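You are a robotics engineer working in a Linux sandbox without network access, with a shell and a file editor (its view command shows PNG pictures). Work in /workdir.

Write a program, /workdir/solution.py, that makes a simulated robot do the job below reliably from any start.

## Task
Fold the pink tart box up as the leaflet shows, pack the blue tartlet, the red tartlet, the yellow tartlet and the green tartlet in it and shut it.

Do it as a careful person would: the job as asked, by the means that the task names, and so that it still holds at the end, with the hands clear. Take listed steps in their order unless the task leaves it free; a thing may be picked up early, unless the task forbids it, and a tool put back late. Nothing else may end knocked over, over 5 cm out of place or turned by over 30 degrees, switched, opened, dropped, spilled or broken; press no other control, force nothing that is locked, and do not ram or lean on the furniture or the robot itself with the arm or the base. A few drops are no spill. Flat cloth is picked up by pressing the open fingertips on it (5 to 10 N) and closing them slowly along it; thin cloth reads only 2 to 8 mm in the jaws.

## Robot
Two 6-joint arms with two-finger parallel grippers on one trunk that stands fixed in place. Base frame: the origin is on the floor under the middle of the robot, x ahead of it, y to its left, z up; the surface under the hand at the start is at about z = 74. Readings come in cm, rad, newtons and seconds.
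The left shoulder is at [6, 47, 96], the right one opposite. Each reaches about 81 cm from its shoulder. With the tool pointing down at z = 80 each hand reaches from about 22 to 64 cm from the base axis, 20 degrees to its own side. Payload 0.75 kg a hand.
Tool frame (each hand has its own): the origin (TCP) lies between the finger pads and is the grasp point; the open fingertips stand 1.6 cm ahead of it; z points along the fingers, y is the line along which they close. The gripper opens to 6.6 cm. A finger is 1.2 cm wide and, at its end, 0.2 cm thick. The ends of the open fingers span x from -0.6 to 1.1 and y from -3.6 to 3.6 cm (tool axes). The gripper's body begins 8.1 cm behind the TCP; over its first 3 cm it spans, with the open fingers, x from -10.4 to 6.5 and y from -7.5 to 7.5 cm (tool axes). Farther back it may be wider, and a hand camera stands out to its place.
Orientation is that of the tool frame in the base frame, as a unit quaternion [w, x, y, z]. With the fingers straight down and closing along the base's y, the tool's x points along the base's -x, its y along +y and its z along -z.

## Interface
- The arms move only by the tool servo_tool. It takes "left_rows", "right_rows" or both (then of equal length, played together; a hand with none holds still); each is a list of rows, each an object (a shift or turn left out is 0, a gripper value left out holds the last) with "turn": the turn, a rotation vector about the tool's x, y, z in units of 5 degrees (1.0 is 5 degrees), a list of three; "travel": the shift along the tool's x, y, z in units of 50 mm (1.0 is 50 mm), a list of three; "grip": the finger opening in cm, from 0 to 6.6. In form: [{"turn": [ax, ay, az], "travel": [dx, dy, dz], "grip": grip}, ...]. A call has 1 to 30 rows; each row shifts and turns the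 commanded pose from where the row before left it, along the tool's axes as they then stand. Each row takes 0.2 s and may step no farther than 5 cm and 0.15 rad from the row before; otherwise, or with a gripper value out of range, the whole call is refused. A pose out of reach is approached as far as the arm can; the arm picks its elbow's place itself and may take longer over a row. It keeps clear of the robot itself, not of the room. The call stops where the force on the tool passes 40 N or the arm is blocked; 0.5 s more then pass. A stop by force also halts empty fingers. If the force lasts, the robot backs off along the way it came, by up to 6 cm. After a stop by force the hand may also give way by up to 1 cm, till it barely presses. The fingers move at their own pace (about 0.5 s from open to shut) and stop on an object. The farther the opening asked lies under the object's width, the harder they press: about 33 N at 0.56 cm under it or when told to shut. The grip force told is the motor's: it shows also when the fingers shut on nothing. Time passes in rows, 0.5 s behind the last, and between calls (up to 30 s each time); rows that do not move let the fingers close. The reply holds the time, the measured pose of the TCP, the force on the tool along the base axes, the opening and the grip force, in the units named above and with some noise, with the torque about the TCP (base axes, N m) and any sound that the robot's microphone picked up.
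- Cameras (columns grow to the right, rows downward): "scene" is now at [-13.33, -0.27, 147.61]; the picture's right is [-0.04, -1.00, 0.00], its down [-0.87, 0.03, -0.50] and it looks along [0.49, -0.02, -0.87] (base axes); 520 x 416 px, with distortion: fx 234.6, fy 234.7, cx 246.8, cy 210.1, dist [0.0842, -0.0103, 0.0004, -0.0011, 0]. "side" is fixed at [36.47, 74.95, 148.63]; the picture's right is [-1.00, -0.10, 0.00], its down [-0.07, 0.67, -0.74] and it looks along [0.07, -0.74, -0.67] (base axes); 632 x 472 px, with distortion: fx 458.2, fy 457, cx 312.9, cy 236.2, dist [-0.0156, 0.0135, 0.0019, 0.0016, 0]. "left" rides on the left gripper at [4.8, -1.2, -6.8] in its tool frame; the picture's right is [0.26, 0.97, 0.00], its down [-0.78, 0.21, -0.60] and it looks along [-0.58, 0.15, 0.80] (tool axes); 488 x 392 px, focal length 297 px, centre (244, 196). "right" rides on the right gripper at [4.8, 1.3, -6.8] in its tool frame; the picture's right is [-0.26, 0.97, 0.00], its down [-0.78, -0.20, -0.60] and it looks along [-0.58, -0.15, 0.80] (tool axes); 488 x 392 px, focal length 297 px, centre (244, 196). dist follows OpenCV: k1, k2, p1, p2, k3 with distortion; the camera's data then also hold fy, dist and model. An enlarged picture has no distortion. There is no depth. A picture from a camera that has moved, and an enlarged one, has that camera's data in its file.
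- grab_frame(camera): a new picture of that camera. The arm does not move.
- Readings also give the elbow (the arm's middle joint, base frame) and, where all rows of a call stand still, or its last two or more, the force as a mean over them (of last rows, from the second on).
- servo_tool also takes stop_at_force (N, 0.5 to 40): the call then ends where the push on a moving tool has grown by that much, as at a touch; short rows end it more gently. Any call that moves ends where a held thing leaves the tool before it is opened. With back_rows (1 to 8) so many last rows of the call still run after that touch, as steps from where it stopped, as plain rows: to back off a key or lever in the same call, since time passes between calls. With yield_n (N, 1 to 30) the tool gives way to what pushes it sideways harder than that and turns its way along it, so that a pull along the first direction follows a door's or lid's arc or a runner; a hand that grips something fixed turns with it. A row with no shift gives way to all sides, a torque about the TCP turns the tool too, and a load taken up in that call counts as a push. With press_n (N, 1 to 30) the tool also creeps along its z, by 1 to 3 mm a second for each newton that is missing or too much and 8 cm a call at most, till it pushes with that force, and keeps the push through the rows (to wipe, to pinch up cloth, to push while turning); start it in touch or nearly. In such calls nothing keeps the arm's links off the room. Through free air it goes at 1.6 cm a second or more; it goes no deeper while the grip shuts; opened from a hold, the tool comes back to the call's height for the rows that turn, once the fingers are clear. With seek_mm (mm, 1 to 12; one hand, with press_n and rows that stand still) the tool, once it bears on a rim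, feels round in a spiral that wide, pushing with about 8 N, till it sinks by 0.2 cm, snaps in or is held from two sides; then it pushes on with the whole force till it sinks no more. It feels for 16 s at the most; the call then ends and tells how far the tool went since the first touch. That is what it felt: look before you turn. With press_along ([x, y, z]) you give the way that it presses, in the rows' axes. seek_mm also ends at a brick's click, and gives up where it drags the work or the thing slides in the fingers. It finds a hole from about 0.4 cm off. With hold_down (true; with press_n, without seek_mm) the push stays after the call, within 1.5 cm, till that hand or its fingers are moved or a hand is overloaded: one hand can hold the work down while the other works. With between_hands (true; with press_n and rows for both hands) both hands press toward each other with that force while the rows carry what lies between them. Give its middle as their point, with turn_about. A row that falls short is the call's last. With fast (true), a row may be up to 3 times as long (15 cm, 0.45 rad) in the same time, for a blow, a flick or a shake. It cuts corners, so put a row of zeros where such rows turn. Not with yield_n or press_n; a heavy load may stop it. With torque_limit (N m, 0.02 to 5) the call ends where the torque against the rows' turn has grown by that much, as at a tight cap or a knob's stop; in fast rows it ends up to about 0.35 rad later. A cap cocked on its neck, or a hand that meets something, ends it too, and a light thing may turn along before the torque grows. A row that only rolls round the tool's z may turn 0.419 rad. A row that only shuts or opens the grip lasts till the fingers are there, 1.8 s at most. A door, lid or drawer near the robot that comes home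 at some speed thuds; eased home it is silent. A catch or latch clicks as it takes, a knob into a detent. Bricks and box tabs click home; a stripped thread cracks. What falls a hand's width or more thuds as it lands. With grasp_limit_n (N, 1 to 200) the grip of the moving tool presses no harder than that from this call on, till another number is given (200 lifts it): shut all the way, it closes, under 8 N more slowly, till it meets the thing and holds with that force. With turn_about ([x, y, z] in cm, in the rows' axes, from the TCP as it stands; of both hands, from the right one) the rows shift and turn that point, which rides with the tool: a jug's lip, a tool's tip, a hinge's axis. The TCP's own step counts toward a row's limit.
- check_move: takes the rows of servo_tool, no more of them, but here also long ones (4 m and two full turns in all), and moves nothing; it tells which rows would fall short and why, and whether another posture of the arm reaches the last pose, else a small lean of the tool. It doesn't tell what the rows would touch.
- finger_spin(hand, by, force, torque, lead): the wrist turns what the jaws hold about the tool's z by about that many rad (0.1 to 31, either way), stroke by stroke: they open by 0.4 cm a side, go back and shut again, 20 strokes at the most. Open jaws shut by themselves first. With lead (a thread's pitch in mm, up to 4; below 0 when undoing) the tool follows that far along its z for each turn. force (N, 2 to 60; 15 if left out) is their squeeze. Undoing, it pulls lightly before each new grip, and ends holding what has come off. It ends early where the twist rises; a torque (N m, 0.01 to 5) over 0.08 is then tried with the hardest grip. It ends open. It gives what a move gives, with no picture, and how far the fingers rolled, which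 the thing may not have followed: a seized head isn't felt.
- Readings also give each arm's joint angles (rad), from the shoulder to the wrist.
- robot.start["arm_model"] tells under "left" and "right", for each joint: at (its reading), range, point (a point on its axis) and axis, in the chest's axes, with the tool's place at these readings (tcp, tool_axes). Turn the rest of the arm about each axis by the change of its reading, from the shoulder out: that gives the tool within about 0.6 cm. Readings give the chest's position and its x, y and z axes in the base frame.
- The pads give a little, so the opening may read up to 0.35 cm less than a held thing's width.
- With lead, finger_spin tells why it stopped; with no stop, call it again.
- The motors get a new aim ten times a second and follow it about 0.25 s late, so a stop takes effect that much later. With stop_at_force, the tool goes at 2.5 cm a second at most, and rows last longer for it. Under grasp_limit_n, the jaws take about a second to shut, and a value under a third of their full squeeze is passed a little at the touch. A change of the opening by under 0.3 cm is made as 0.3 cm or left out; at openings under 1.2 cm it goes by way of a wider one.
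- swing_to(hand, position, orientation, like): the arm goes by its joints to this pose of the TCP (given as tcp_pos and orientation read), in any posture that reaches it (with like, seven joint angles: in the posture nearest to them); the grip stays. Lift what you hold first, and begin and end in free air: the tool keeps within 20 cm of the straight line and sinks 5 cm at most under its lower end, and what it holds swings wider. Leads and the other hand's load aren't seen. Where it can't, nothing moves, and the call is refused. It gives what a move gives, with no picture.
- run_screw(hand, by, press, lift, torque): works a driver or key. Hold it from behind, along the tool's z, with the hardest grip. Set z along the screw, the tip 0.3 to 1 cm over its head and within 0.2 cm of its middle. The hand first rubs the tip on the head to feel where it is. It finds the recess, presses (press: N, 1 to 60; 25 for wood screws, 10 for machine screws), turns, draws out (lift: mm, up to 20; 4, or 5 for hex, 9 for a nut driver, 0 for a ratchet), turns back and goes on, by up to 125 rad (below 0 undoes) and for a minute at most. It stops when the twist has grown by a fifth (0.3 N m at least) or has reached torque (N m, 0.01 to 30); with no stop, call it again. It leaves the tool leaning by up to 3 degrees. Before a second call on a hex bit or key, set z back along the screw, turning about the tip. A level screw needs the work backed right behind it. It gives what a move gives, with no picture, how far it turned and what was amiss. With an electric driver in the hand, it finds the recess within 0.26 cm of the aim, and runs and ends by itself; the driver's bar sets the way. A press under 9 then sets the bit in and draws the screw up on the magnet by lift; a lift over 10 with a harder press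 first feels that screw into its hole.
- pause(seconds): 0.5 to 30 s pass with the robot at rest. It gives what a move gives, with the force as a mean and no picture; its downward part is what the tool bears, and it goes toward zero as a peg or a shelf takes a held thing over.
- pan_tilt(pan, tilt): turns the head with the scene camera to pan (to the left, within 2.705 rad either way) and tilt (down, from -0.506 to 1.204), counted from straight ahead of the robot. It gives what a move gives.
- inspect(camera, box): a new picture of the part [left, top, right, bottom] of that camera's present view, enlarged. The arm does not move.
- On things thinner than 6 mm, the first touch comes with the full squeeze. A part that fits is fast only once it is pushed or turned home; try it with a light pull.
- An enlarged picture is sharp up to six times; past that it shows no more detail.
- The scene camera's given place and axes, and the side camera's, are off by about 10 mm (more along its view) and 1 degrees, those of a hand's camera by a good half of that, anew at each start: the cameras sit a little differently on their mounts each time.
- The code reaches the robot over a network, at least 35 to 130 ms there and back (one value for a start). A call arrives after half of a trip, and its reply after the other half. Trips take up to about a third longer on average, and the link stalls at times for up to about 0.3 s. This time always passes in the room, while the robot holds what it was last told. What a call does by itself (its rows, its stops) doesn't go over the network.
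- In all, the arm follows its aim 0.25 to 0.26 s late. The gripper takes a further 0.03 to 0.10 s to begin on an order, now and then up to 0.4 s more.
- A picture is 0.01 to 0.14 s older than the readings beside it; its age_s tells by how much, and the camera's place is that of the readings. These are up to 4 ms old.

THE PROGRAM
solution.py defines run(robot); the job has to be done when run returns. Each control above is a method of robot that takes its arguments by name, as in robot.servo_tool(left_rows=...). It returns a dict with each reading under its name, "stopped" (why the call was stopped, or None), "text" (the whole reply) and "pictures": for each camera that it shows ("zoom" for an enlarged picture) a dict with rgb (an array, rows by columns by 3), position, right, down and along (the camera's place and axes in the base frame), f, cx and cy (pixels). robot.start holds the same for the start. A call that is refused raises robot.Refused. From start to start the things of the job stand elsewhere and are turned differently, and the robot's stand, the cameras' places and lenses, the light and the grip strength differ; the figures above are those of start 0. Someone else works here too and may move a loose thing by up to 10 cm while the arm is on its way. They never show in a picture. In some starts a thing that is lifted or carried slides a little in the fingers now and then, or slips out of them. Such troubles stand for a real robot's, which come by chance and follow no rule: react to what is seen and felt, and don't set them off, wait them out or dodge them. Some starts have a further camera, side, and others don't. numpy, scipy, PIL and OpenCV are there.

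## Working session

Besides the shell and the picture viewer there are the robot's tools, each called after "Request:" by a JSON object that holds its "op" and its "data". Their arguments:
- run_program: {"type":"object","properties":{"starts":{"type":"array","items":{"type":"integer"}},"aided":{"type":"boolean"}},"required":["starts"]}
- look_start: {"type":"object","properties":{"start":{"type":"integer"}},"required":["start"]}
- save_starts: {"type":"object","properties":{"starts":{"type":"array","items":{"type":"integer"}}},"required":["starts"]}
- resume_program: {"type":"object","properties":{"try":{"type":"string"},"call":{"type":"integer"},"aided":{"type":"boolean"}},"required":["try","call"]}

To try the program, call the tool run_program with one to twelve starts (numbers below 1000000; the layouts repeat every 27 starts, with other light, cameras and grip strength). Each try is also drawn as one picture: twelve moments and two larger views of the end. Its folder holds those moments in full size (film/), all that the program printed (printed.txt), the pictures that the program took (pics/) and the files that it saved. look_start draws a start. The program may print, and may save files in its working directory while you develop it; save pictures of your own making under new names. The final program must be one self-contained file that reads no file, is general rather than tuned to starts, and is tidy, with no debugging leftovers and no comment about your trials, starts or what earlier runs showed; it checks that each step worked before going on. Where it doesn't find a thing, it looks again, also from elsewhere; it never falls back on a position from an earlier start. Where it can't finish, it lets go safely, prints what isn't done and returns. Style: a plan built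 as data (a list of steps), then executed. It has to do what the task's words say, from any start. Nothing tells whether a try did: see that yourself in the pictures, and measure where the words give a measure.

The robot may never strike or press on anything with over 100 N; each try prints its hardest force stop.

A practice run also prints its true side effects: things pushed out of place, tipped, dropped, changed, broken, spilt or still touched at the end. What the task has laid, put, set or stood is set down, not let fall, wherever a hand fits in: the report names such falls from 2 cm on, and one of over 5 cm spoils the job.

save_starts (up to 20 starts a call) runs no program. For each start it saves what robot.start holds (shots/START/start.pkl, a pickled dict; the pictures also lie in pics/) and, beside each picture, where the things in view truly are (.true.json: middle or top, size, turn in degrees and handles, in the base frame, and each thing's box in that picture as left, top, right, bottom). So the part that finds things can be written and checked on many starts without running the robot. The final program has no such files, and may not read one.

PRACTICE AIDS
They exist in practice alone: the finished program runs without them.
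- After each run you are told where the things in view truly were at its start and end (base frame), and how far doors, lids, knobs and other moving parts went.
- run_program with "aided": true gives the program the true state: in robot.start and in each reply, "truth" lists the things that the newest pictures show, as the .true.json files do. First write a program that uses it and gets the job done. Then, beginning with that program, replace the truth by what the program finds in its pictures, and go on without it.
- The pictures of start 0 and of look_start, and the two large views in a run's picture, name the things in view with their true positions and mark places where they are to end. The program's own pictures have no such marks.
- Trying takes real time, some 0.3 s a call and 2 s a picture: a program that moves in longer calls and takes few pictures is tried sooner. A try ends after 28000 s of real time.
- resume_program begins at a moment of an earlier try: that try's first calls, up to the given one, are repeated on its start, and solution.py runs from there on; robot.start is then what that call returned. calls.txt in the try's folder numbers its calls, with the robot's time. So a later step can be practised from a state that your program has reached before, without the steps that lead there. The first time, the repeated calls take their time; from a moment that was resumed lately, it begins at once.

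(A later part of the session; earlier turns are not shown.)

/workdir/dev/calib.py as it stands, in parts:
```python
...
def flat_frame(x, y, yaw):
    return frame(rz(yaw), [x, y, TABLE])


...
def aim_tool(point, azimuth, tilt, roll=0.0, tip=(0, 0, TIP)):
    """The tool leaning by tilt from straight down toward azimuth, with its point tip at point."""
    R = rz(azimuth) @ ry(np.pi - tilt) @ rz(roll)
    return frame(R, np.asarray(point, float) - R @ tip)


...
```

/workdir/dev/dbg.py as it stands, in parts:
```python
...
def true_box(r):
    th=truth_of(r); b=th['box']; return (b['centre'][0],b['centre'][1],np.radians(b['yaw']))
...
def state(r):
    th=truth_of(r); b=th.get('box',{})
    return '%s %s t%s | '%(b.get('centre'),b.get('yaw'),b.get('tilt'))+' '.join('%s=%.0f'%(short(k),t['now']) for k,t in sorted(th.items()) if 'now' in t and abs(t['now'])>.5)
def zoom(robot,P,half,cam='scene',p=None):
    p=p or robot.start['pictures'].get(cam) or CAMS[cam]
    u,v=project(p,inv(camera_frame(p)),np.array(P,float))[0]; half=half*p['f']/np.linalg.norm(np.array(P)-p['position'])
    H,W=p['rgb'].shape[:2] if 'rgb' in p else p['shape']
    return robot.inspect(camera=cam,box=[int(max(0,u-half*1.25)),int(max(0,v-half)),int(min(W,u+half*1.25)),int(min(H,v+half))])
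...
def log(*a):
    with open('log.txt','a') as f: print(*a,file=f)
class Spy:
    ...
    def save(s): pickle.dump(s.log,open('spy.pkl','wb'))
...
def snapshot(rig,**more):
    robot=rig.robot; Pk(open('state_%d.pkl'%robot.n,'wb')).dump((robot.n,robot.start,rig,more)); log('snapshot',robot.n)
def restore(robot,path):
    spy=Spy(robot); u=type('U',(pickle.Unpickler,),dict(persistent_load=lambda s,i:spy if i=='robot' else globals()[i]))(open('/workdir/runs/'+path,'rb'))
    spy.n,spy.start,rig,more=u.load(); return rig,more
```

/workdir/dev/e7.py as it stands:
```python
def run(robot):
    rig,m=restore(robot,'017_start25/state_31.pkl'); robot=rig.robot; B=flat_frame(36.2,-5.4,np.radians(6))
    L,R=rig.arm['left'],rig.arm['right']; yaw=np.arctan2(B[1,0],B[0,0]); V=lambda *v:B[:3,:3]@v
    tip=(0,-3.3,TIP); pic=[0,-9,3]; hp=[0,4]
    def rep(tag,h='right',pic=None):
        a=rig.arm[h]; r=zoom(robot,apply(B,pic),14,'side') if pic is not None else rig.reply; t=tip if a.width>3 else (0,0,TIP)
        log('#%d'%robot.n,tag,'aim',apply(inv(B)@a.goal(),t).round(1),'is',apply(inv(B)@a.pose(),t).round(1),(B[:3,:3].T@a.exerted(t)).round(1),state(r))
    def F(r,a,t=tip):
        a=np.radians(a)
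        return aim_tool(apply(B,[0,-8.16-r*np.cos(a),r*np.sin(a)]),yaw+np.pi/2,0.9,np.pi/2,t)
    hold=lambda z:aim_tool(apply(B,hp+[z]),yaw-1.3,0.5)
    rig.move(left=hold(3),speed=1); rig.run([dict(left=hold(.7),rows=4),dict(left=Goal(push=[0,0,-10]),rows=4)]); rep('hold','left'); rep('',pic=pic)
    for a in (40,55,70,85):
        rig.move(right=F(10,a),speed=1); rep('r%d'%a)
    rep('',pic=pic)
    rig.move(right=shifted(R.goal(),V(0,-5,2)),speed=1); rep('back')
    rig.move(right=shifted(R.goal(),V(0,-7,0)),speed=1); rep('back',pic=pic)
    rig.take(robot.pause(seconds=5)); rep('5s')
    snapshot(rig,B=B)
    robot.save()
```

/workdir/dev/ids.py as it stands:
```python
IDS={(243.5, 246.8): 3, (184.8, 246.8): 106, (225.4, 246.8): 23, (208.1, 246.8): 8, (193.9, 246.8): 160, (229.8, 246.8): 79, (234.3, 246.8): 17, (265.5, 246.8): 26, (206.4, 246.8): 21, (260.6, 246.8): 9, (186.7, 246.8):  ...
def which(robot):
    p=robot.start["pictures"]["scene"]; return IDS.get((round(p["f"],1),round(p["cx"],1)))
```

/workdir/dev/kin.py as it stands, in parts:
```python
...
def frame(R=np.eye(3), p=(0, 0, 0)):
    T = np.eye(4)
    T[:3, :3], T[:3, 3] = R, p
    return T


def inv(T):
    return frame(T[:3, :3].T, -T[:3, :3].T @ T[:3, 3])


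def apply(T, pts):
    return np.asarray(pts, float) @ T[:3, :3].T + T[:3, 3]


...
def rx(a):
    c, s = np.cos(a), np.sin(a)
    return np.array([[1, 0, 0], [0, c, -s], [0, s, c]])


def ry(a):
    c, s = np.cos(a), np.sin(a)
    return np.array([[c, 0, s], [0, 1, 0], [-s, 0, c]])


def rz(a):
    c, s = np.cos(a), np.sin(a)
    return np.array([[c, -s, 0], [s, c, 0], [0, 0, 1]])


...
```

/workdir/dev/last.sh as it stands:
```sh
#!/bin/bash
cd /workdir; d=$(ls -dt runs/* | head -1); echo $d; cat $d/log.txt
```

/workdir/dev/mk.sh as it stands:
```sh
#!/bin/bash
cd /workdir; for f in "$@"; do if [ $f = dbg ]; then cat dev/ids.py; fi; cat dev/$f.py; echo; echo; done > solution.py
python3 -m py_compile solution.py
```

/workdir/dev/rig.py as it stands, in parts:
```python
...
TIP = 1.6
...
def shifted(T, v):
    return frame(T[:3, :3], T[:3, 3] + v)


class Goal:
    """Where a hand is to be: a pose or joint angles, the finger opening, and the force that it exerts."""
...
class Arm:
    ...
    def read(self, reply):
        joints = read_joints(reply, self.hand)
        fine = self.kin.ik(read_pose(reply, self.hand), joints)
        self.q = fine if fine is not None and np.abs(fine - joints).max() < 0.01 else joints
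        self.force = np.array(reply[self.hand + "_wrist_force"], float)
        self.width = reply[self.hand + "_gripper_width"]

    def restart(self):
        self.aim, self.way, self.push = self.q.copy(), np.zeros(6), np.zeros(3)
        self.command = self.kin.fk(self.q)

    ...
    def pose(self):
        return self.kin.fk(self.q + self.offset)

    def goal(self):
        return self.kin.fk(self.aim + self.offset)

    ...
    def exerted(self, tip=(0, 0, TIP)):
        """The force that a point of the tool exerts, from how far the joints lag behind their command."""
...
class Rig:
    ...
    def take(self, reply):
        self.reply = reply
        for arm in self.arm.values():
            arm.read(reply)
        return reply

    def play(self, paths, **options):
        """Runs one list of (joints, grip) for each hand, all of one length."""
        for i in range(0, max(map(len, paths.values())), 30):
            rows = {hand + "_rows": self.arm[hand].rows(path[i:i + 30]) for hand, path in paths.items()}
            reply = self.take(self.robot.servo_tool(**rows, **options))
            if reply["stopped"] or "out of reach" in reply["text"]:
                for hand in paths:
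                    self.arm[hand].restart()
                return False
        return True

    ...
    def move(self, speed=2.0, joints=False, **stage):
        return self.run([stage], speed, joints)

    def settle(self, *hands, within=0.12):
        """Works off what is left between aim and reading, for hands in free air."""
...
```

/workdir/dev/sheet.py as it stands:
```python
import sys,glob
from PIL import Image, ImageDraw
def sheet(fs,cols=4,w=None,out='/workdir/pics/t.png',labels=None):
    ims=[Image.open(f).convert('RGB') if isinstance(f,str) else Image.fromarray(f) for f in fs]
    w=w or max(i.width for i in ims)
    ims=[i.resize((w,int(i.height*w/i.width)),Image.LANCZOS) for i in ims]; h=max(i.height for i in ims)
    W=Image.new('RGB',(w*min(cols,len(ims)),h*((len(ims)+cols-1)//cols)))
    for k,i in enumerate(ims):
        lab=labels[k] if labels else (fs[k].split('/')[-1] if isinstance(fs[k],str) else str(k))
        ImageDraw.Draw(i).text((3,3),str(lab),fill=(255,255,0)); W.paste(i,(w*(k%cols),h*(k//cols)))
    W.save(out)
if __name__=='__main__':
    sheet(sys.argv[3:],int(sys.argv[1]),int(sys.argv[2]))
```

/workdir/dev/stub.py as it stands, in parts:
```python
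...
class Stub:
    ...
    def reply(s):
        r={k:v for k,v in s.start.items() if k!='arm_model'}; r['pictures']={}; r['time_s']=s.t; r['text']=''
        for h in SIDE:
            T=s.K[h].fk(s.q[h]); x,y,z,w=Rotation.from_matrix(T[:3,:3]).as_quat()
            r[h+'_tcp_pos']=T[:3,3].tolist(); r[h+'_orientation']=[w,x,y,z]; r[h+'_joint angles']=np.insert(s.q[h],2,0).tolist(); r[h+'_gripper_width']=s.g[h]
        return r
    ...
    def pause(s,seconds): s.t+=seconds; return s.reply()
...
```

View /workdir/pics/t.png

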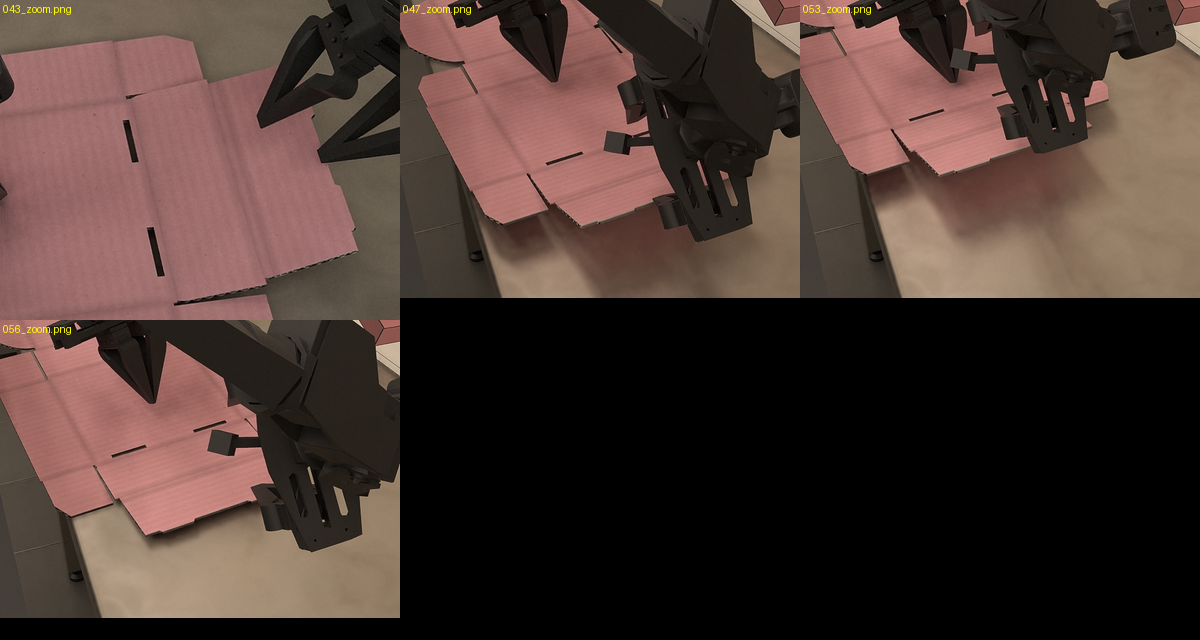

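```bash
cd /workdir; python3 - <<'E'
s=open('dev/rig.py').read()
s=s.replace('''                for hand in paths:
                    self.arm[hand].restart()''','''                for arm in self.arm.values():
                    arm.restart()''')
open('dev/rig.py','w').write(s)
s=open('dev/e7.py').read()
s=s.replace("    hold=lambda","    L.restart(); log((R.learnt*1e3).round(0),(L.learnt*1e3).round(0))\n    hold=lambda")
s=s.replace("    snapshot(rig,B=B)\n","    snapshot(rig,B=B)\n")
open('dev/e7.py','w').write(s)
E
dev/mk.sh kin blank rig calib dbg e7
```

```text
(no output)
```

Request:
{"op": "resume_program", "data": {"try": "017_start25", "call": 31, "aided": true}}

```text
start 25: the program ran to its end; ended at 73 s after 12 calls; force stops 0; side effects: tartbox is still touched; picture: runs/019_start25/film.png
truly, at the start (base frame, cm): pink tart box middle [37.1, -6.0, 74.1], turned 5.0 degrees; blue tartlet middle [40.7, 36.2, 75.4], turned -72.0 degrees; pink tart box inside top [37.1, -5.8, 74.3], turned 5.0 degrees; red tartlet middle [49.4, 30.6, 75.4], turned 43.0 degrees; yellow tartlet middle [31.8, -40.3, 75.4], turned 9.0 degrees; green tartlet middle [42.1, -41.3, 75.4], turned -137.0 degrees; pink tart box back wall middle [36.1, 5.0, 74.1], turned to -0.0 degrees (shut 90.0, open 0.0); pink tart box lid middle [35.2, 15.5, 74.1], turned to 0.0 degrees (shut 90.0, open 0.0); pink tart box left back ear middle [25.2, 3.8, 74.1], turned to 0.0 degrees (shut 90.0, open 0.0); pink tart box right back ear middle [47.1, 5.7, 74.1], turned to 0.0 degrees (shut 90.0, open 0.0); pink tart box left lid wing middle [25.3, 15.0, 74.1], turned to 0.0 degrees (shut 90.0, open 0.0); pink tart box right lid wing middle [45.1, 16.7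, 74.1], turned to 0.0 degrees (shut 90.0, open 0.0); pink tart box left side middle [26.1, -6.9, 74.1], turned to -0.0 degrees (shut 90.0, open 0.0); pink tart box left front ear middle [27.1, -17.6, 74.1], turned to -0.0 degrees (shut 90.0, open 0.0); pink tart box front wall middle [38.0, -17.0, 74.1], turned to -0.0 degrees (shut 90.0, open 0.0); pink tart box wall top middle [38.3, -20.1, 74.1], turned to -0.0 degrees (shut 90.0, open 0.0)
truly, at the end (base frame, cm): pink tart box middle [36.3, -5.7, 74.1], turned 5.0 degrees; blue tartlet middle [40.7, 36.2, 75.4], turned -72.0 degrees; pink tart box inside top [36.3, -5.6, 74.3], turned 5.0 degrees; red tartlet middle [49.4, 30.6, 75.4], turned 43.0 degrees; yellow tartlet middle [31.8, -40.3, 75.4], turned 9.0 degrees; green tartlet middle [42.1, -41.3, 75.4], turned -137.0 degrees; pink tart box back wall middle [35.4, 5.2, 74.1], turned to 0.1 degrees (shut 90.0, open 0.0); pink tart box inner wall middle [37.6, -21.1, 79.5], turned to -22.0 degrees (shut 90.0, open 0.0); pink tart box left back ear middle [24.4, 4.0, 74.2], turned to 1.2 degrees (shut 90.0, open 0.0); pink tart box left side middle [25.3, -6.7, 74.2], turned to 0.4 degrees (shut 90.0, open 0.0); pink tart box right back ear middle [46.3, 5.9, 74.2], turned to 1.2 degrees (shut 90.0, open 0.0); pink tart box wall top middle [37.4, -18.1, 78.4], turned to -6.0 degrees (shut 90.0, open 0.0); pink tart box right side middle [47.3, -4.8, 74.2], turned to 0.1 degrees (shut 90.0, open 0.0); pink tart box lid middle [34.5, 15.7, 74.2], turned to -0.1 degrees (shut 90.0, open 0.0); pink tart box front wall middle [37.2, -15.9, 76.2], turned to 45.3 degrees (shut 90.0, open 0.0); pink tart box left lid wing middle [24.6, 15.2, 74.2], turned to 0.2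 degrees (shut 90.0, open 0.0)
truly, parts that move: pink tart box back wall turns from 90 (shut) to 0 (open) degrees: -0 at the start, -0 to 6.8 on the way, 0.1 at the end; pink tart box lid turns from 90 (shut) to 0 (open) degrees: 0 at the start, -0.1 to 0 on the way, -0.1 at the end; pink tart box left back ear turns from 90 (shut) to 0 (open) degrees: 0 at the start, 0 to 6.4 on the way, 1.2 at the end; pink tart box right back ear turns from 90 (shut) to 0 (open) degrees: 0 at the start, 0 to 6.4 on the way, 1.2 at the end; pink tart box left lid wing turns from 90 (shut) to 0 (open) degrees: 0 at the start, 0 to 0.2 on the way, 0.2 at the end; pink tart box right lid wing turns from 90 (shut) to 0 (open) degrees: 0 at the start, 0 to 0 on the way, 0 at the end; pink tart box left side turns from 90 (shut) to 0 (open) degrees: -0 at the start, -0 to 0.4 on the way, 0.4 at the end; pink tart box left front ear turns from 90 (shut) to 0 (open) degrees: -0 at the start, -0 to -0 on the way, 0 at the end
```

```bash
cd /workdir; dev/last.sh; d=$(ls -dt runs/* | head -1); python3 dev/sheet.py 2 400 $(ls $d/pics/*zoom.png | tail -2)
```

```text
runs/019_start25
[[ -2.   4.   1.  -2.  -1.   5.]
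 [  0.  -3.  -4. -11.   0.  -4.]] [[  2.  -2.   4.  18.   4.   1.]
 [ -4.   3.   1.  -1.  -8. -18.]]
#33 hold aim [-0.   4.   0.7] is [0.  4.4 0.8] [  3.5  -7.9 -20.4] [36.5, -5.8, 75.0] 6.0 t6 | bw=6 fw=13 iw=2 lbe=6 rbe=6 wt=3
#34  aim [  1.4 -19.    6.4] is [  1.  -19.5   5.9] [-2.9 -1.1  2.8] [36.5, -5.8, 75.0] 6.0 t6 | bw=6 fw=13 iw=2 lbe=6 rbe=6 wt=3
#35 r40 aim [  0.  -15.8   6.4] is [  0.8 -17.1   6.4] [-2.1  2.9  2. ] [36.4, -5.7, 74.1] 5.0 t0 | fw=61 iw=-31 lbe=1 rbe=1 wt=-20
#36 r55 aim [  0.  -13.9   8.2] is [  0.6 -14.9   7.9] [-1.7  2.  -0.1] [36.3, -5.7, 74.1] 5.0 t0 | fw=80 iw=-43 lbe=1 rbe=1 wt=-20
#37 r70 aim [  0.  -11.6   9.4] is [  0.6 -12.6   9. ] [0.6 3.7 0.3] [36.3, -5.7, 74.1] 5.0 t0 | fw=97 iw=-50 lbe=1 rbe=1 wt=-18
#38 r85 aim [-0. -9. 10.] is [-0.1 -9.5  9.5] [-2.  -0.6  1.2] [36.3, -5.7, 74.1] 5.0 t0 | fw=45 iw=-22 lbe=1 rbe=1 wt=-6
#39  aim [-0. -9. 10.] is [-0.1 -9.5  9.5] [-2.  -0.6  1.2] [36.3, -5.7, 74.1] 5.0 t0 | fw=45 iw=-22 lbe=1 rbe=1 wt=-6
#40 back aim [  0. -14.  12.] is [ -0.  -14.4  11.6] [0.1 0.2 6. ] [36.3, -5.7, 74.1] 5.0 t0 | fw=45 iw=-22 lbe=1 rbe=1 wt=-6
#42 back aim [  0. -21.  12.] is [ -0.  -21.3  11.8] [-0.4  0.2  2. ] [36.3, -5.7, 74.1] 5.0 t0 | fw=45 iw=-22 lbe=1 rbe=1 wt=-6
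#43 5s aim [  0. -21.  12.] is [ -0.2 -21.4  11.8] [-0.1  0.6  1.8] [36.3, -5.7, 74.1] 5.0 t0 | fw=45 iw=-22 lbe=1 rbe=1 wt=-6
snapshot 43
```

View /workdir/pics/t.png

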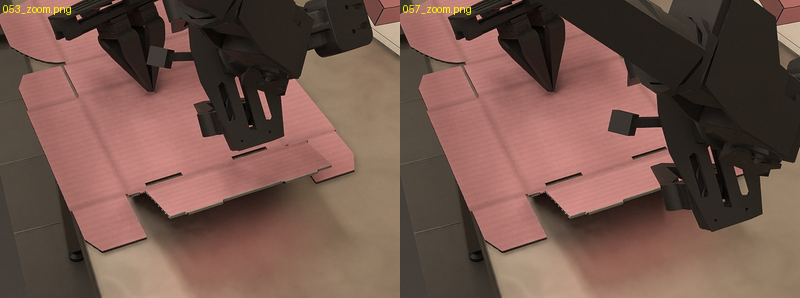

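```bash
cd /workdir; cat > dev/e7.py <<'E'
def run(robot):
    rig,m=restore(robot,'019_start25/state_43.pkl'); robot=rig.robot; B=flat_frame(36.3,-5.7,np.radians(5))
    L,R=rig.arm['left'],rig.arm['right']; yaw=np.arctan2(B[1,0],B[0,0]); V=lambda *v:B[:3,:3]@v
    pic=[0,-6,3]; hp=[0,7.5]
    def rep(tag,h='right',pic=None):
        a=rig.arm[h]; r=zoom(robot,apply(B,pic),14,'side') if pic is not None else rig.reply; t=(0,0,TIP)
        log('#%d'%robot.n,tag,'is',apply(inv(B)@a.pose(),t).round(1),(B[:3,:3].T@a.exerted(t)).round(1),state(r))
    def F(a,r=4.3,d=.6):
        t=np.interp(a,[80,150],[1.0,.4]); a=np.radians(a)
        return aim_tool(apply(B,[0,-8.16-r*np.cos(a)-d*np.sin(a),r*np.sin(a)-d*np.cos(a)]),yaw+np.pi/2,t,0)
    hold=lambda z:aim_tool(apply(B,hp+[z]),yaw-1.3,0.7)
    rig.run([dict(left=shifted(L.goal(),[0,0,2]),right=Goal(shifted(F(40),V(0,-9,3)),0)),dict(left=hold(2),right=shifted(F(40),V(0,-8,0))),dict(left=hold(.7),right=F(40)),dict(left=Goal(push=[0,0,-10]),rows=3)],speed=1.5); rep('in')
    arc=lambda a0,a1:rig.run([dict(right=F(a)) for a in np.linspace(a0,a1,int(abs(a1-a0)/12)+2)[1:]],speed=1)
    for b,w in ((90,0),(90,20),(120,0),(120,0),(150,0),(172,0),(172,20)):
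        arc(40,b); rep('a%d'%b,pic=pic if b==172 and w else None)
        if w: rig.take(robot.pause(seconds=w))
        arc(b,40); rep('   back')
    rig.take(robot.pause(seconds=30)); rep('30s',pic=pic)
    robot.save()
E
dev/mk.sh kin blank rig calib dbg e7
```

```text
(no output)
```

Request:
{"op": "resume_program", "data": {"try": "019_start25", "call": 43, "aided": true}}

```text
start 25: the program ran to its end; ended at 195 s after 21 calls; force stops 1, the hardest at 40 N; side effects: tartbox is still touched; picture: runs/020_start25/film.png
truly, at the start (base frame, cm): pink tart box middle [37.1, -6.0, 74.1], turned 5.0 degrees; blue tartlet middle [40.7, 36.2, 75.4], turned -72.0 degrees; pink tart box inside top [37.1, -5.8, 74.3], turned 5.0 degrees; red tartlet middle [49.4, 30.6, 75.4], turned 43.0 degrees; yellow tartlet middle [31.8, -40.3, 75.4], turned 9.0 degrees; green tartlet middle [42.1, -41.3, 75.4], turned -137.0 degrees; pink tart box back wall middle [36.1, 5.0, 74.1], turned to -0.0 degrees (shut 90.0, open 0.0); pink tart box lid middle [35.2, 15.5, 74.1], turned to 0.0 degrees (shut 90.0, open 0.0); pink tart box left back ear middle [25.2, 3.8, 74.1], turned to 0.0 degrees (shut 90.0, open 0.0); pink tart box right back ear middle [47.1, 5.7, 74.1], turned to 0.0 degrees (shut 90.0, open 0.0); pink tart box left lid wing middle [25.3, 15.0, 74.1], turned to 0.0 degrees (shut 90.0, open 0.0); pink tart box right lid wing middle [45.1, 16.7, 74.1], turned to 0.0 degrees (shut 90.0, open 0.0); pink tart box left side middle [26.1, -6.9, 74.1], turned to -0.0 degrees (shut 90.0, open 0.0); pink tart box left front ear middle [27.1, -17.6, 74.1], turned to -0.0 degrees (shut 90.0, open 0.0); pink tart box front wall middle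 [38.0, -17.0, 74.1], turned to -0.0 degrees (shut 90.0, open 0.0); pink tart box wall top middle [38.3, -20.1, 74.1], turned to -0.0 degrees (shut 90.0, open 0.0)
truly, at the end (base frame, cm): pink tart box middle [35.2, 6.0, 74.1], turned 4.0 degrees; blue tartlet middle [41.8, 39.8, 75.4], turned -93.0 degrees; pink tart box inside top [35.2, 6.2, 74.3], turned 4.0 degrees; red tartlet middle [49.5, 30.6, 75.4], turned 43.0 degrees; yellow tartlet middle [31.8, -40.3, 75.4], turned 9.0 degrees; green tartlet middle [42.1, -41.3, 75.4], turned -137.0 degrees; pink tart box front wall middle [35.9, -4.0, 76.3], turned to 49.4 degrees (shut 90.0, open 0.0); pink tart box wall top middle [36.1, -6.1, 78.7], turned to -5.3 degrees (shut 90.0, open 0.0); pink tart box inner wall middle [36.3, -8.9, 80.2], turned to -18.1 degrees (shut 90.0, open 0.0); pink tart box left side middle [24.2, 5.2, 74.2], turned to 0.4 degrees (shut 90.0, open 0.0); pink tart box right side middle [46.2, 6.8, 74.2], turned to 0.1 degrees (shut 90.0, open 0.0); pink tart box back wall middle [34.4, 17.0, 74.1], turned to 0.0 degrees (shut 90.0, open 0.0); pink tart box left front ear middle [25.0, -5.5, 74.2], turned to -0.0 degrees (shut 90.0, open 0.0); pink tart box right front ear middle [46.9, -3.9, 74.2], turned to 0.1 degrees (shut 90.0, open 0.0); pink tart box left back ear middle [23.4, 15.9, 74.2], turned to 1.1 degrees (shut 90.0, open 0.0); pink tart box right back ear middle [45.4, 17.5, 74.2], turned to 1.1 degrees (shut 90.0, open 0.0)
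truly, parts that move: pink tart box back wall turns from 90 (shut) to 0 (open) degrees: -0 at the start, -0 to 12.7 on the way, 0 at the end; pink tart box lid turns from 90 (shut) to 0 (open) degrees: 0 at the start, -0.2 to 0 on the way, -0 at the end; pink tart box left back ear turns from 90 (shut) to 0 (open) degrees: 0 at the start, 0 to 11.9 on the way, 1.1 at the end; pink tart box right back ear turns from 90 (shut) to 0 (open) degrees: 0 at the start, 0 to 11.9 on the way, 1.1 at the end; pink tart box left lid wing turns from 90 (shut) to 0 (open) degrees: 0 at the start, 0 to 0.2 on the way, 0.2 at the end; pink tart box right lid wing turns from 90 (shut) to 0 (open) degrees: 0 at the start, 0 to 0 on the way, 0 at the end; pink tart box left side turns from 90 (shut) to 0 (open) degrees: -0 at the start, -0 to 0.4 on the way, 0.4 at the end; pink tart box left front ear turns from 90 (shut) to 0 (open) degrees: -0 at the start, -0 to -0 on the way, -0 at the end
```

```bash
cd /workdir; dev/last.sh; d=$(ls -dt runs/* | head -1); python3 dev/sheet.py 2 400 $(ls $d/pics/*zoom.png | tail -2)
```

```text
runs/020_start25
#45 in is [  0.  -12.2   1.9] [2.7 3.1 0.3] [36.0, -5.4, 74.2] 4.0 t0 | fw=56 iw=-19 lbe=1 rbe=1 wt=-5
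#46 a90 is [ 0.1 -9.3  3.9] [ 1.3  2.9 -0.3] [36.0, -5.4, 74.7] 4.0 t4 | bw=4 fw=68 iw=-17 lbe=4 rbe=4 wt=-5
#47    back is [  0.1 -12.2   2.2] [3.2 2.9 1.9] [36.0, -5.4, 74.3] 4.0 t1 | bw=1 fw=54 iw=-17 lbe=1 rbe=1 wt=-5
#48 a90 is [-0.  -9.3  3.8] [ 2.1  3.6 -1.6] [36.0, -5.4, 74.7] 4.0 t4 | bw=4 fw=68 iw=-17 lbe=4 rbe=4 wt=-5
#50    back is [  0.1 -12.2   2.2] [2.4 2.5 1.5] [36.1, -5.4, 74.3] 5.0 t1 | bw=1 fw=54 iw=-17 lbe=1 rbe=1 wt=-5
#51 a120 is [ 0.1 -7.8  3.2] [4.6 7.5 4.6] [36.0, -5.2, 75.9] 5.0 t13 | bw=13 fw=70 iw=-17 lbe=12 rbe=12 wt=-4
#52    back is [  0.2 -12.1   2.3] [1.4 1.3 2.5] [36.1, -5.4, 74.3] 5.0 t1 | bw=1 fw=54 iw=-17 lbe=1 rbe=1 wt=-4
#53 a120 is [ 0.1 -7.8  3.2] [6.4 9.3 3.8] [36.1, -5.2, 75.9] 5.0 t13 | bw=13 fw=70 iw=-16 lbe=12 rbe=12 wt=-4
#54    back is [  0.1 -12.2   2. ] [3.2 3.  1.8] [36.1, -5.4, 74.3] 5.0 t1 | bw=1 fw=54 iw=-17 lbe=1 rbe=1 wt=-4
#55 a150 is [ 0.7 -8.   1.3] [-0.8  7.3 21.7] [36.4, -5.2, 74.9] 6.0 t6 | bw=6 fw=93 iw=-16 lbe=5 rbe=5 wt=-4
#56    back is [  0.2 -12.2   2.2] [3.2 3.  2. ] [36.5, -5.2, 74.2] 6.0 t1 | bw=1 fw=54 iw=-17 lbe=1 rbe=1 wt=-5
   #57 servo_tool ['stopped in row 16 (right hand): the force on the tool passed its limit at 40 N (the readings are from after the stop); the commanded pose is now the measured one']
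#57 a172 is [ 1.3 -7.8  0.1] [-0.5 -0.2  3.1] [36.9, -4.7, 74.4] 8.0 t2 | bw=2 fw=96 iw=-15 lbe=2 rbe=2 wt=-4
#58    back is [ -0.2 -11.8   2.4] [3.2 1.9 0.8] [36.3, -3.8, 74.1] 4.0 t0 | fw=52 iw=-16 lbe=1 rbe=1 wt=-5
#60 a172 is [-0.  -4.1  1.3] [1.8 2.4 3.5] [35.2, 5.8, 74.2] 4.0 t0 | fw=61 iw=-18 lbe=1 rbe=1 wt=-5
#62    back is [ -0.2 -11.8   2.5] [4.  2.3 1.3] [35.2, 6.0, 74.1] 4.0 t0 | fw=50 iw=-18 lbe=1 rbe=1 wt=-5
#64 30s is [ -0.3 -11.9   2.3] [ 3.8  2.7 -0.5] [35.2, 6.0, 74.1] 4.0 t0 | fw=49 iw=-18 lbe=1 rbe=1 wt=-5
```

View /workdir/pics/t.png

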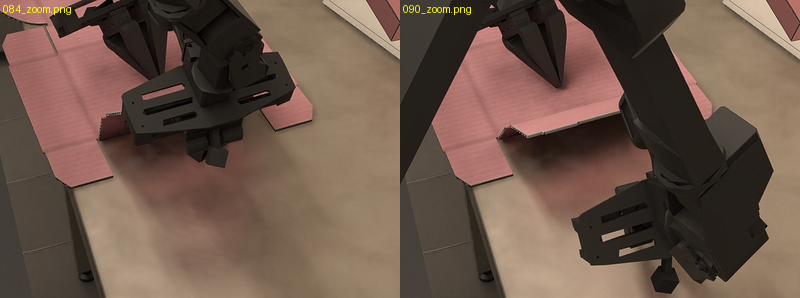

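```bash
cd /workdir; sed -i 's/hp=\[0,7.5\]/hp=[0,2.5]/; s/push=\[0,0,-10\]/push=[0,0,-12]/; s/for b,w in .*/for b,w in ((90,0),(90,20),(120,0),(120,0),(145,0),(165,0),(165,20)):/; s/yaw-1.3,0.7/yaw-1.3,0.8/' dev/e7.py; dev/mk.sh kin blank rig calib dbg e7
```

```text
(no output)
```

Request:
{"op": "resume_program", "data": {"try": "019_start25", "call": 43, "aided": true}}

```text
start 25: the program ran to its end; ended at 194 s after 20 calls; force stops 0; side effects: tartbox is still touched; picture: runs/021_start25/film.png
truly, at the start (base frame, cm): pink tart box middle [37.1, -6.0, 74.1], turned 5.0 degrees; blue tartlet middle [40.7, 36.2, 75.4], turned -72.0 degrees; pink tart box inside top [37.1, -5.8, 74.3], turned 5.0 degrees; red tartlet middle [49.4, 30.6, 75.4], turned 43.0 degrees; yellow tartlet middle [31.8, -40.3, 75.4], turned 9.0 degrees; green tartlet middle [42.1, -41.3, 75.4], turned -137.0 degrees; pink tart box back wall middle [36.1, 5.0, 74.1], turned to -0.0 degrees (shut 90.0, open 0.0); pink tart box lid middle [35.2, 15.5, 74.1], turned to 0.0 degrees (shut 90.0, open 0.0); pink tart box left back ear middle [25.2, 3.8, 74.1], turned to 0.0 degrees (shut 90.0, open 0.0); pink tart box right back ear middle [47.1, 5.7, 74.1], turned to 0.0 degrees (shut 90.0, open 0.0); pink tart box left lid wing middle [25.3, 15.0, 74.1], turned to 0.0 degrees (shut 90.0, open 0.0); pink tart box right lid wing middle [45.1, 16.7, 74.1], turned to 0.0 degrees (shut 90.0, open 0.0); pink tart box left side middle [26.1, -6.9, 74.1], turned to -0.0 degrees (shut 90.0, open 0.0); pink tart box left front ear middle [27.1, -17.6, 74.1], turned to -0.0 degrees (shut 90.0, open 0.0); pink tart box front wall middle [38.0, -17.0, 74.1],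 turned to -0.0 degrees (shut 90.0, open 0.0); pink tart box wall top middle [38.3, -20.1, 74.1], turned to -0.0 degrees (shut 90.0, open 0.0)
truly, at the end (base frame, cm): pink tart box middle [36.5, -5.1, 74.1], turned 6.0 degrees; blue tartlet middle [40.7, 36.2, 75.4], turned -72.0 degrees; pink tart box inside top [36.4, -4.9, 74.3], turned 6.0 degrees; red tartlet middle [49.4, 30.6, 75.4], turned 43.0 degrees; yellow tartlet middle [31.8, -40.3, 75.4], turned 9.0 degrees; green tartlet middle [42.1, -41.3, 75.4], turned -137.0 degrees; pink tart box front wall middle [37.3, -13.5, 77.0], turned to 84.0 degrees (shut 90.0, open 0.0); pink tart box wall top middle [37.4, -13.8, 80.2], turned to -5.0 degrees (shut 90.0, open 0.0); pink tart box inner wall middle [37.5, -15.2, 83.0], turned to -17.2 degrees (shut 90.0, open 0.0); pink tart box back wall middle [35.3, 5.9, 74.2], turned to 0.5 degrees (shut 90.0, open 0.0); pink tart box left front ear middle [26.6, -16.9, 74.2], turned to 0.1 degrees (shut 90.0, open 0.0); pink tart box left side middle [25.5, -6.2, 74.2], turned to 0.1 degrees (shut 90.0, open 0.0); pink tart box right side middle [47.4, -3.9, 74.2], turned to 0.1 degrees (shut 90.0, open 0.0); pink tart box left back ear middle [24.4, 4.5, 74.2], turned to 1.0 degrees (shut 90.0, open 0.0); pink tart box right front ear middle [48.5, -14.6, 74.2], turned to 0.1 degrees (shut 90.0, open 0.0); pink tart box right back ear middle [46.3, 6.8, 74.2], turned to 0.9 degrees (shut 90.0, open 0.0)
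truly, parts that move: pink tart box back wall turns from 90 (shut) to 0 (open) degrees: -0 at the start, -0 to 0.5 on the way, 0.5 at the end; pink tart box lid turns from 90 (shut) to 0 (open) degrees: 0 at the start, -0.1 to 0 on the way, -0.1 at the end; pink tart box left back ear turns from 90 (shut) to 0 (open) degrees: 0 at the start, 0 to 1.2 on the way, 1 at the end; pink tart box right back ear turns from 90 (shut) to 0 (open) degrees: 0 at the start, 0 to 1.2 on the way, 0.9 at the end; pink tart box left lid wing turns from 90 (shut) to 0 (open) degrees: 0 at the start, 0 to 0.2 on the way, 0.2 at the end; pink tart box right lid wing turns from 90 (shut) to 0 (open) degrees: 0 at the start, 0 to 0 on the way, 0 at the end; pink tart box left side turns from 90 (shut) to 0 (open) degrees: -0 at the start, -0 to 0.4 on the way, 0.1 at the end; pink tart box left front ear turns from 90 (shut) to 0 (open) degrees: -0 at the start, -0 to 0.1 on the way, 0.1 at the end
```

```bash
cd /workdir; dev/last.sh
```

```text
runs/021_start25
#45 in is [  0.  -12.1   2. ] [ 2.   2.5 -0.6] [36.0, -5.5, 74.1] 5.0 t0 | fw=57 iw=-19 lbe=1 rbe=1 wt=-5
#46 a90 is [ 0.2 -9.3  3.8] [-0.7  1.   0. ] [36.0, -5.5, 74.1] 5.0 t0 | fw=78 iw=-17 lbe=1 rbe=1 wt=-5
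#47    back is [  0.1 -12.1   2.1] [1.7 1.5 2.7] [36.0, -5.5, 74.1] 5.0 t0 | fw=56 iw=-16 lbe=1 rbe=1 wt=-4
#48 a90 is [-0.  -9.2  3.8] [ 0.9  2.5 -2. ] [36.0, -5.5, 74.1] 5.0 t0 | fw=78 iw=-17 lbe=1 rbe=1 wt=-5
#50    back is [  0.1 -12.2   2.1] [4.3 3.7 1.3] [36.0, -5.5, 74.1] 5.0 t0 | fw=56 iw=-17 lbe=1 rbe=1 wt=-5
#51 a120 is [ 0.2 -7.2  3.5] [-0.8  1.1  0.5] [36.0, -5.5, 74.1] 5.0 t0 | fw=108 iw=-17 lbe=1 rbe=1 wt=-5
#52    back is [  0.2 -12.1   2.1] [2.5 2.1 2.6] [36.0, -5.5, 74.1] 5.0 t0 | fw=56 iw=-17 lbe=1 rbe=1 wt=-5
#53 a120 is [ 0.2 -7.1  3.6] [ 0.3  2.2 -0.1] [36.0, -5.5, 74.1] 5.0 t0 | fw=109 iw=-17 lbe=1 rbe=1 wt=-5
#54    back is [  0.1 -12.1   2.1] [2.2 2.2 0.8] [36.0, -5.5, 74.1] 5.0 t0 | fw=55 iw=-17 lbe=1 rbe=1 wt=-5
#55 a145 is [ 0.3 -5.6  2.6] [-2.4 -0.5  9. ] [36.0, -5.5, 74.1] 5.0 t0 | fw=136 iw=-17 lbe=1 rbe=1 wt=-5
#56    back is [  0.2 -12.2   2.2] [1.6 1.7 1.8] [36.0, -5.5, 74.1] 5.0 t0 | fw=67 iw=-17 lbe=1 rbe=1 wt=-5
#57 a165 is [ 0.5 -5.1  2.3] [1.8 4.7 4.6] [36.2, -5.3, 74.1] 5.0 t0 | fw=142 iw=-17 lbe=1 rbe=1 wt=-5
#58    back is [  0.2 -12.2   2.1] [2.8 2.5 2.4] [36.2, -5.3, 74.1] 5.0 t0 | fw=73 iw=-17 lbe=1 rbe=1 wt=-5
#59 a165 is [ 0.5 -5.   2.3] [2.3 5.2 3.5] [36.3, -5.2, 74.1] 5.0 t0 | fw=142 iw=-17 lbe=1 rbe=1 wt=-5
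#61    back is [  0.2 -12.1   2.1] [2.5 2.1 3. ] [36.5, -5.0, 74.1] 6.0 t0 | fw=84 iw=-17 lbe=1 rbe=1 wt=-5
#63 30s is [ -0.  -12.2   1.9] [3.2 3.  1.8] [36.5, -5.1, 74.1] 6.0 t0 | fw=84 iw=-17 lbe=1 rbe=1 wt=-5
```

```bash
cd /workdir; python3 - <<'E'
s=open('dev/e7.py').read()
i=s.index('    for b,w in')
s=s[:i]+'''    def wait(w):
        while w>0: rig.take(robot.pause(seconds=min(w,30))); w-=30
    for b,w in ((135,0),(135,5),(135,10),(135,20),(135,40),(135,90)):
        arc(40,b); rep('a%d %ds'%(b,w)); wait(w); arc(b,40); rep('   back')
    arc(40,135); rig.move(left=shifted(hold(.7),V(0,12,12)))
    for b,w in ((165,0),(183,0),(183,10)):
        arc(135,b); rep('a%d %ds'%(b,w),pic=pic if w else None); wait(w); arc(b,80); rep('   back'); arc(80,135)
    arc(135,40); wait(60); rep('60s')
    snapshot(rig,B=B)
'''
open('dev/e7.py','w').write(s)
E
dev/mk.sh kin blank rig calib dbg e7
```

```text
(no output)
```

Request:
{"op": "resume_program", "data": {"try": "019_start25", "call": 43, "aided": true}}

```text
start 25: the program ran to its end; ended at 394 s after 38 calls; force stops 0; side effects: none; picture: runs/022_start25/film.png
truly, at the start (base frame, cm): pink tart box middle [37.1, -6.0, 74.1], turned 5.0 degrees; blue tartlet middle [40.7, 36.2, 75.4], turned -72.0 degrees; pink tart box inside top [37.1, -5.8, 74.3], turned 5.0 degrees; red tartlet middle [49.4, 30.6, 75.4], turned 43.0 degrees; yellow tartlet middle [31.8, -40.3, 75.4], turned 9.0 degrees; green tartlet middle [42.1, -41.3, 75.4], turned -137.0 degrees; pink tart box back wall middle [36.1, 5.0, 74.1], turned to -0.0 degrees (shut 90.0, open 0.0); pink tart box lid middle [35.2, 15.5, 74.1], turned to 0.0 degrees (shut 90.0, open 0.0); pink tart box left back ear middle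 [25.2, 3.8, 74.1], turned to 0.0 degrees (shut 90.0, open 0.0); pink tart box right back ear middle [47.1, 5.7, 74.1], turned to 0.0 degrees (shut 90.0, open 0.0); pink tart box left lid wing middle [25.3, 15.0, 74.1], turned to 0.0 degrees (shut 90.0, open 0.0); pink tart box right lid wing middle [45.1, 16.7, 74.1], turned to 0.0 degrees (shut 90.0, open 0.0); pink tart box left side middle [26.1, -6.9, 74.1], turned to -0.0 degrees (shut 90.0, open 0.0); pink tart box left front ear middle [27.1, -17.6, 74.1], turned to -0.0 degrees (shut 90.0, open 0.0); pink tart box front wall middle [38.0, -17.0, 74.1], turned to -0.0 degrees (shut 90.0, open 0.0); pink tart box wall top middle [38.3, -20.1, 74.1], turned to -0.0 degrees (shut 90.0, open 0.0)
truly, at the end (base frame, cm): pink tart box middle [35.1, 1.6, 74.1], turned 5.0 degrees; blue tartlet middle [40.7, 36.2, 75.4], turned -73.0 degrees; pink tart box inside top [35.1, 1.7, 74.3], turned 5.0 degrees; red tartlet middle [49.4, 30.6, 75.4], turned 43.0 degrees; yellow tartlet middle [31.8, -40.3, 75.4], turned 9.0 degrees; green tartlet middle [42.1, -41.3, 75.4], turned -137.0 degrees; pink tart box inner wall middle [36.2, -9.8, 82.5], turned to -21.1 degrees (shut 90.0, open 0.0); pink tart box wall top middle [36.0, -7.9, 80.1], turned to -6.4 degrees (shut 90.0, open 0.0); pink tart box front wall middle [35.9, -7.2, 77.0], turned to 77.5 degrees (shut 90.0, open 0.0); pink tart box left front ear middle [25.2, -10.2, 74.2], turned to 0.1 degrees (shut 90.0, open 0.0); pink tart box back wall middle [34.0, 12.5, 74.1], turned to -0.0 degrees (shut 90.0, open 0.0); pink tart box right front ear middle [47.1, -8.1, 74.2], turned to 0.3 degrees (shut 90.0, open 0.0); pink tart box left back ear middle [23.1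, 11.2, 74.2], turned to 0.7 degrees (shut 90.0, open 0.0); pink tart box right back ear middle [45.0, 13.3, 74.2], turned to 0.8 degrees (shut 90.0, open 0.0); pink tart box lid middle [33.0, 23.0, 74.1], turned to 0.0 degrees (shut 90.0, open 0.0); pink tart box left side middle [24.1, 0.5, 74.2], turned to 0.3 degrees (shut 90.0, open 0.0)
truly, parts that move: pink tart box back wall turns from 90 (shut) to 0 (open) degrees: -0 at the start, -0 to 0.1 on the way, -0 at the end; pink tart box lid turns from 90 (shut) to 0 (open) degrees: 0 at the start, -0.1 to 0 on the way, 0 at the end; pink tart box left back ear turns from 90 (shut) to 0 (open) degrees: 0 at the start, 0 to 1.2 on the way, 0.7 at the end; pink tart box right back ear turns from 90 (shut) to 0 (open) degrees: 0 at the start, 0 to 1.2 on the way, 0.8 at the end; pink tart box left lid wing turns from 90 (shut) to 0 (open) degrees: 0 at the start, 0 to 0.2 on the way, 0.1 at the end; pink tart box right lid wing turns from 90 (shut) to 0 (open) degrees: 0 at the start, 0 to 0 on the way, 0 at the end; pink tart box left side turns from 90 (shut) to 0 (open) degrees: -0 at the start, -0 to 0.4 on the way, 0.3 at the end; pink tart box left front ear turns from 90 (shut) to 0 (open) degrees: -0 at the start, -0 to 0.1 on the way, 0.1 at the end
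```

```bash
cd /workdir; dev/last.sh
```

```text
runs/022_start25
#45 in is [  0.  -12.1   2. ] [ 4.1  4.2 -1. ] [36.0, -5.6, 74.1] 5.0 t0 | fw=57 iw=-19 lbe=1 rbe=1 wt=-5
#46 a135 0s is [ 0.2 -6.2  3. ] [0.3 2.5 0.6] [36.0, -5.6, 74.1] 5.0 t0 | fw=126 iw=-17 lbe=1 rbe=1 wt=-5
#47    back is [  0.1 -12.    2.1] [-0.6 -0.4  2. ] [36.0, -5.6, 74.1] 5.0 t0 | fw=61 iw=-17 lbe=1 rbe=1 wt=-5
#48 a135 5s is [ 0.3 -6.1  3.1] [-0.   1.7 -0.5] [36.0, -5.6, 74.1] 5.0 t0 | fw=127 iw=-17 lbe=1 rbe=1 wt=-5
#50    back is [ -0.  -12.1   2.1] [0.9 0.7 2.5] [36.1, -5.6, 74.1] 5.0 t0 | fw=74 iw=-17 lbe=1 rbe=1 wt=-5
#51 a135 10s is [ 0.2 -6.   3.1] [-0.6  0.9  1.1] [36.1, -5.6, 74.1] 5.0 t0 | fw=127 iw=-17 lbe=1 rbe=1 wt=-5
#53    back is [  0.1 -12.    2.2] [ 0.3 -0.1  3.5] [36.1, -5.6, 74.1] 5.0 t0 | fw=75 iw=-17 lbe=1 rbe=1 wt=-5
#54 a135 20s is [ 0.1 -6.   3.1] [-0.3  1.   2.6] [36.1, -5.6, 74.1] 5.0 t0 | fw=127 iw=-17 lbe=1 rbe=1 wt=-5
#56    back is [  0.  -12.    2.1] [1.5 1.  2.3] [36.1, -5.5, 74.1] 5.0 t0 | fw=76 iw=-17 lbe=1 rbe=1 wt=-5
#57 a135 40s is [ 0.1 -6.   3.1] [-0.9  0.4  1.4] [36.1, -5.5, 74.1] 5.0 t0 | fw=128 iw=-17 lbe=1 rbe=1 wt=-5
#60    back is [  0.1 -12.    2.3] [-1.2 -1.3  3.4] [36.1, -5.5, 74.1] 5.0 t0 | fw=77 iw=-17 lbe=1 rbe=1 wt=-5
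#61 a135 90s is [ 0.1 -5.9  3.1] [-0.3  0.8  1. ] [36.1, -5.5, 74.1] 5.0 t0 | fw=128 iw=-17 lbe=1 rbe=1 wt=-5
#65    back is [ -0.1 -12.    2.2] [1.4 0.6 3.1] [36.1, -5.5, 74.1] 5.0 t0 | fw=78 iw=-17 lbe=1 rbe=1 wt=-5
#68 a165 0s is [ 0.  -4.4  1.5] [-0.8 -0.2  8.2] [35.2, -0.9, 74.2] 5.0 t0 | fw=91 iw=-18 lbe=1 wt=-5
#69    back is [-0.2 -9.6  3.9] [-1.8 -2.3  4.2] [35.2, -0.9, 74.1] 5.0 t0 | fw=78 iw=-18 lbe=1 rbe=1 wt=-5
#71 a183 0s is [ 0.1 -4.1  0.3] [0.1 0.7 7.2] [35.1, 1.1, 74.1] 5.0 t0 | fw=84 iw=-25 lbe=1 rbe=1 wt=-8
#72    back is [-0.2 -9.7  3.9] [-0.9 -1.2  3.5] [35.1, 1.2, 74.1] 5.0 t0 | fw=78 iw=-21 lbe=1 rbe=1 wt=-7
#75 a183 10s is [ 0.  -4.1  0.2] [0.1 0.7 6. ] [35.1, 1.3, 74.2] 5.0 t0 | fw=78 iw=-22 lbe=1 rbe=1 wt=-6
#77    back is [-0.2 -9.7  3.9] [-2.9 -3.   3.4] [35.1, 1.6, 74.1] 5.0 t0 | fw=78 iw=-21 lbe=1 rbe=1 wt=-6
#81 60s is [ -0.4 -12.    1.8] [-0.2 -0.5  1.1] [35.1, 1.6, 74.1] 5.0 t0 | fw=78 iw=-21 lbe=1 rbe=1 wt=-6
snapshot 81
```

```bash
cd /workdir
cat > dev/e8.py <<'E'
def run(robot):
    rig,m=restore(robot,'016_start25/state_15.pkl'); robot=rig.robot; B=m['B']
    L,R=rig.arm['left'],rig.arm['right']; yaw=np.arctan2(B[1,0],B[0,0]); V=lambda *v:B[:3,:3]@v
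    pic=[0,0,2]; r0=5.71
    def rep(tag,h='right',pic=None):
        a=rig.arm[h]; r=zoom(robot,apply(B,pic),12,'side') if pic is not None else rig.reply
        log('#%d'%robot.n,tag,'aim',apply(inv(B)@a.goal(),tip(a.grip)).round(2),'is',apply(inv(B)@a.pose(),tip(a.width)).round(2),a.width,rig.reply[h+'_gripper_force'],(B[:3,:3].T@a.exerted(tip(a.width))).round(1),state(r))
    # pinch on the near side
    s=-1; tip=lambda g:(0,-s*g/2,TIP); be=.25
    def P(a,dz=0):
        Rm=B[:3,:3]@ry(s*(.04-np.radians(a)*-1)*1)@rx(be)@rz(np.pi/2)@ry(np.pi)
        Rm=B[:3,:3]@ry(-s*(np.radians(a)-.04))@rx(be)@rz(np.pi/2)@ry(np.pi)
        return frame(Rm,apply(B,[s*7.55,-2,.28+dz+.55*np.sin(be)])-Rm@(0,s*3.3,TIP))
    rig.move(joints=True,right=P(0,5),left=shifted(L.goal(),[0,8,5]))
    rig.move(right=P(0,1),speed=1); rig.settle('right'); rep('hover')
    rig.run([dict(right=P(0,0),rows=4),dict(right=Goal(push=[0,0,-10]),rows=4)]); rep('plant')
    rig.run([dict(right=Goal(grip=6.0,push=[0,0,-10]),rows=4)]); rep('close')
    for a in (8,16,28):
        rig.move(right=Goal(P(a),push=[0,0,-10]),speed=.3); rep('r%d'%a)
    rep('',pic=pic)
    rig.move(right=Goal(shifted(R.goal(),[0,0,7]),6.6)); rep('up')
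    b=true_box(rig.reply); B=B if abs(b[2]-yaw)<.02 and np.hypot(*(B[:2,3]-b[:2]))<.2 else flat_frame(*b)
    # preload on the far side
    s=1; al=.15; be=.6; hp=[-2,1]
    def F(r,a,dz=0,g=6.6,y=-1):
        Rm=B[:3,:3]@rx(be)@ry(s*al)@rz(np.pi/2)@ry(np.pi); a=np.radians(a)
        return frame(Rm,apply(B,[s*(8.16+r*np.cos(a)),y,r*np.sin(a)+dz+.55*abs(np.sin(be))])-Rm@tip(g))
    inw=lambda a:V(-s*np.cos(np.radians(a)),0,-np.sin(np.radians(a)))
    hold=lambda z:aim_tool(apply(B,hp+[z]),yaw-1.3,0.8)
    rig.move(joints=True,left=Goal(hold(5),0),right=F(r0+.4,0,5))
    rig.move(left=hold(1.8),right=F(r0+.4,0,1),speed=1); rig.settle('left','right'); rep('hover')
    rig.run([dict(left=hold(.7),right=F(r0+.4,0,0),rows=4),dict(left=Goal(push=[0,0,-12]),right=Goal(push=[0,0,-7]),rows=4)]); rep('plant')
    rig.run([dict(right=Goal(grip=4.6,push=[0,0,-7]),rows=4)]); rep('close')
    rig.run([dict(right=Goal(push=[0,0,-7]+4*inw(0)),rows=4)]); rep('4N')
    rig.run([dict(right=Goal(push=4*inw(0)),rows=6)]); rep('0')
    for a in (5,10,20,35):
        rig.move(right=Goal(F(r0-.6,a,g=4.6),push=4*inw(a)),speed=.2); rep('r%d'%a)
    rep('',pic=pic)
E
dev/mk.sh kin blank rig calib dbg e8
```

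```text
(no output)
```

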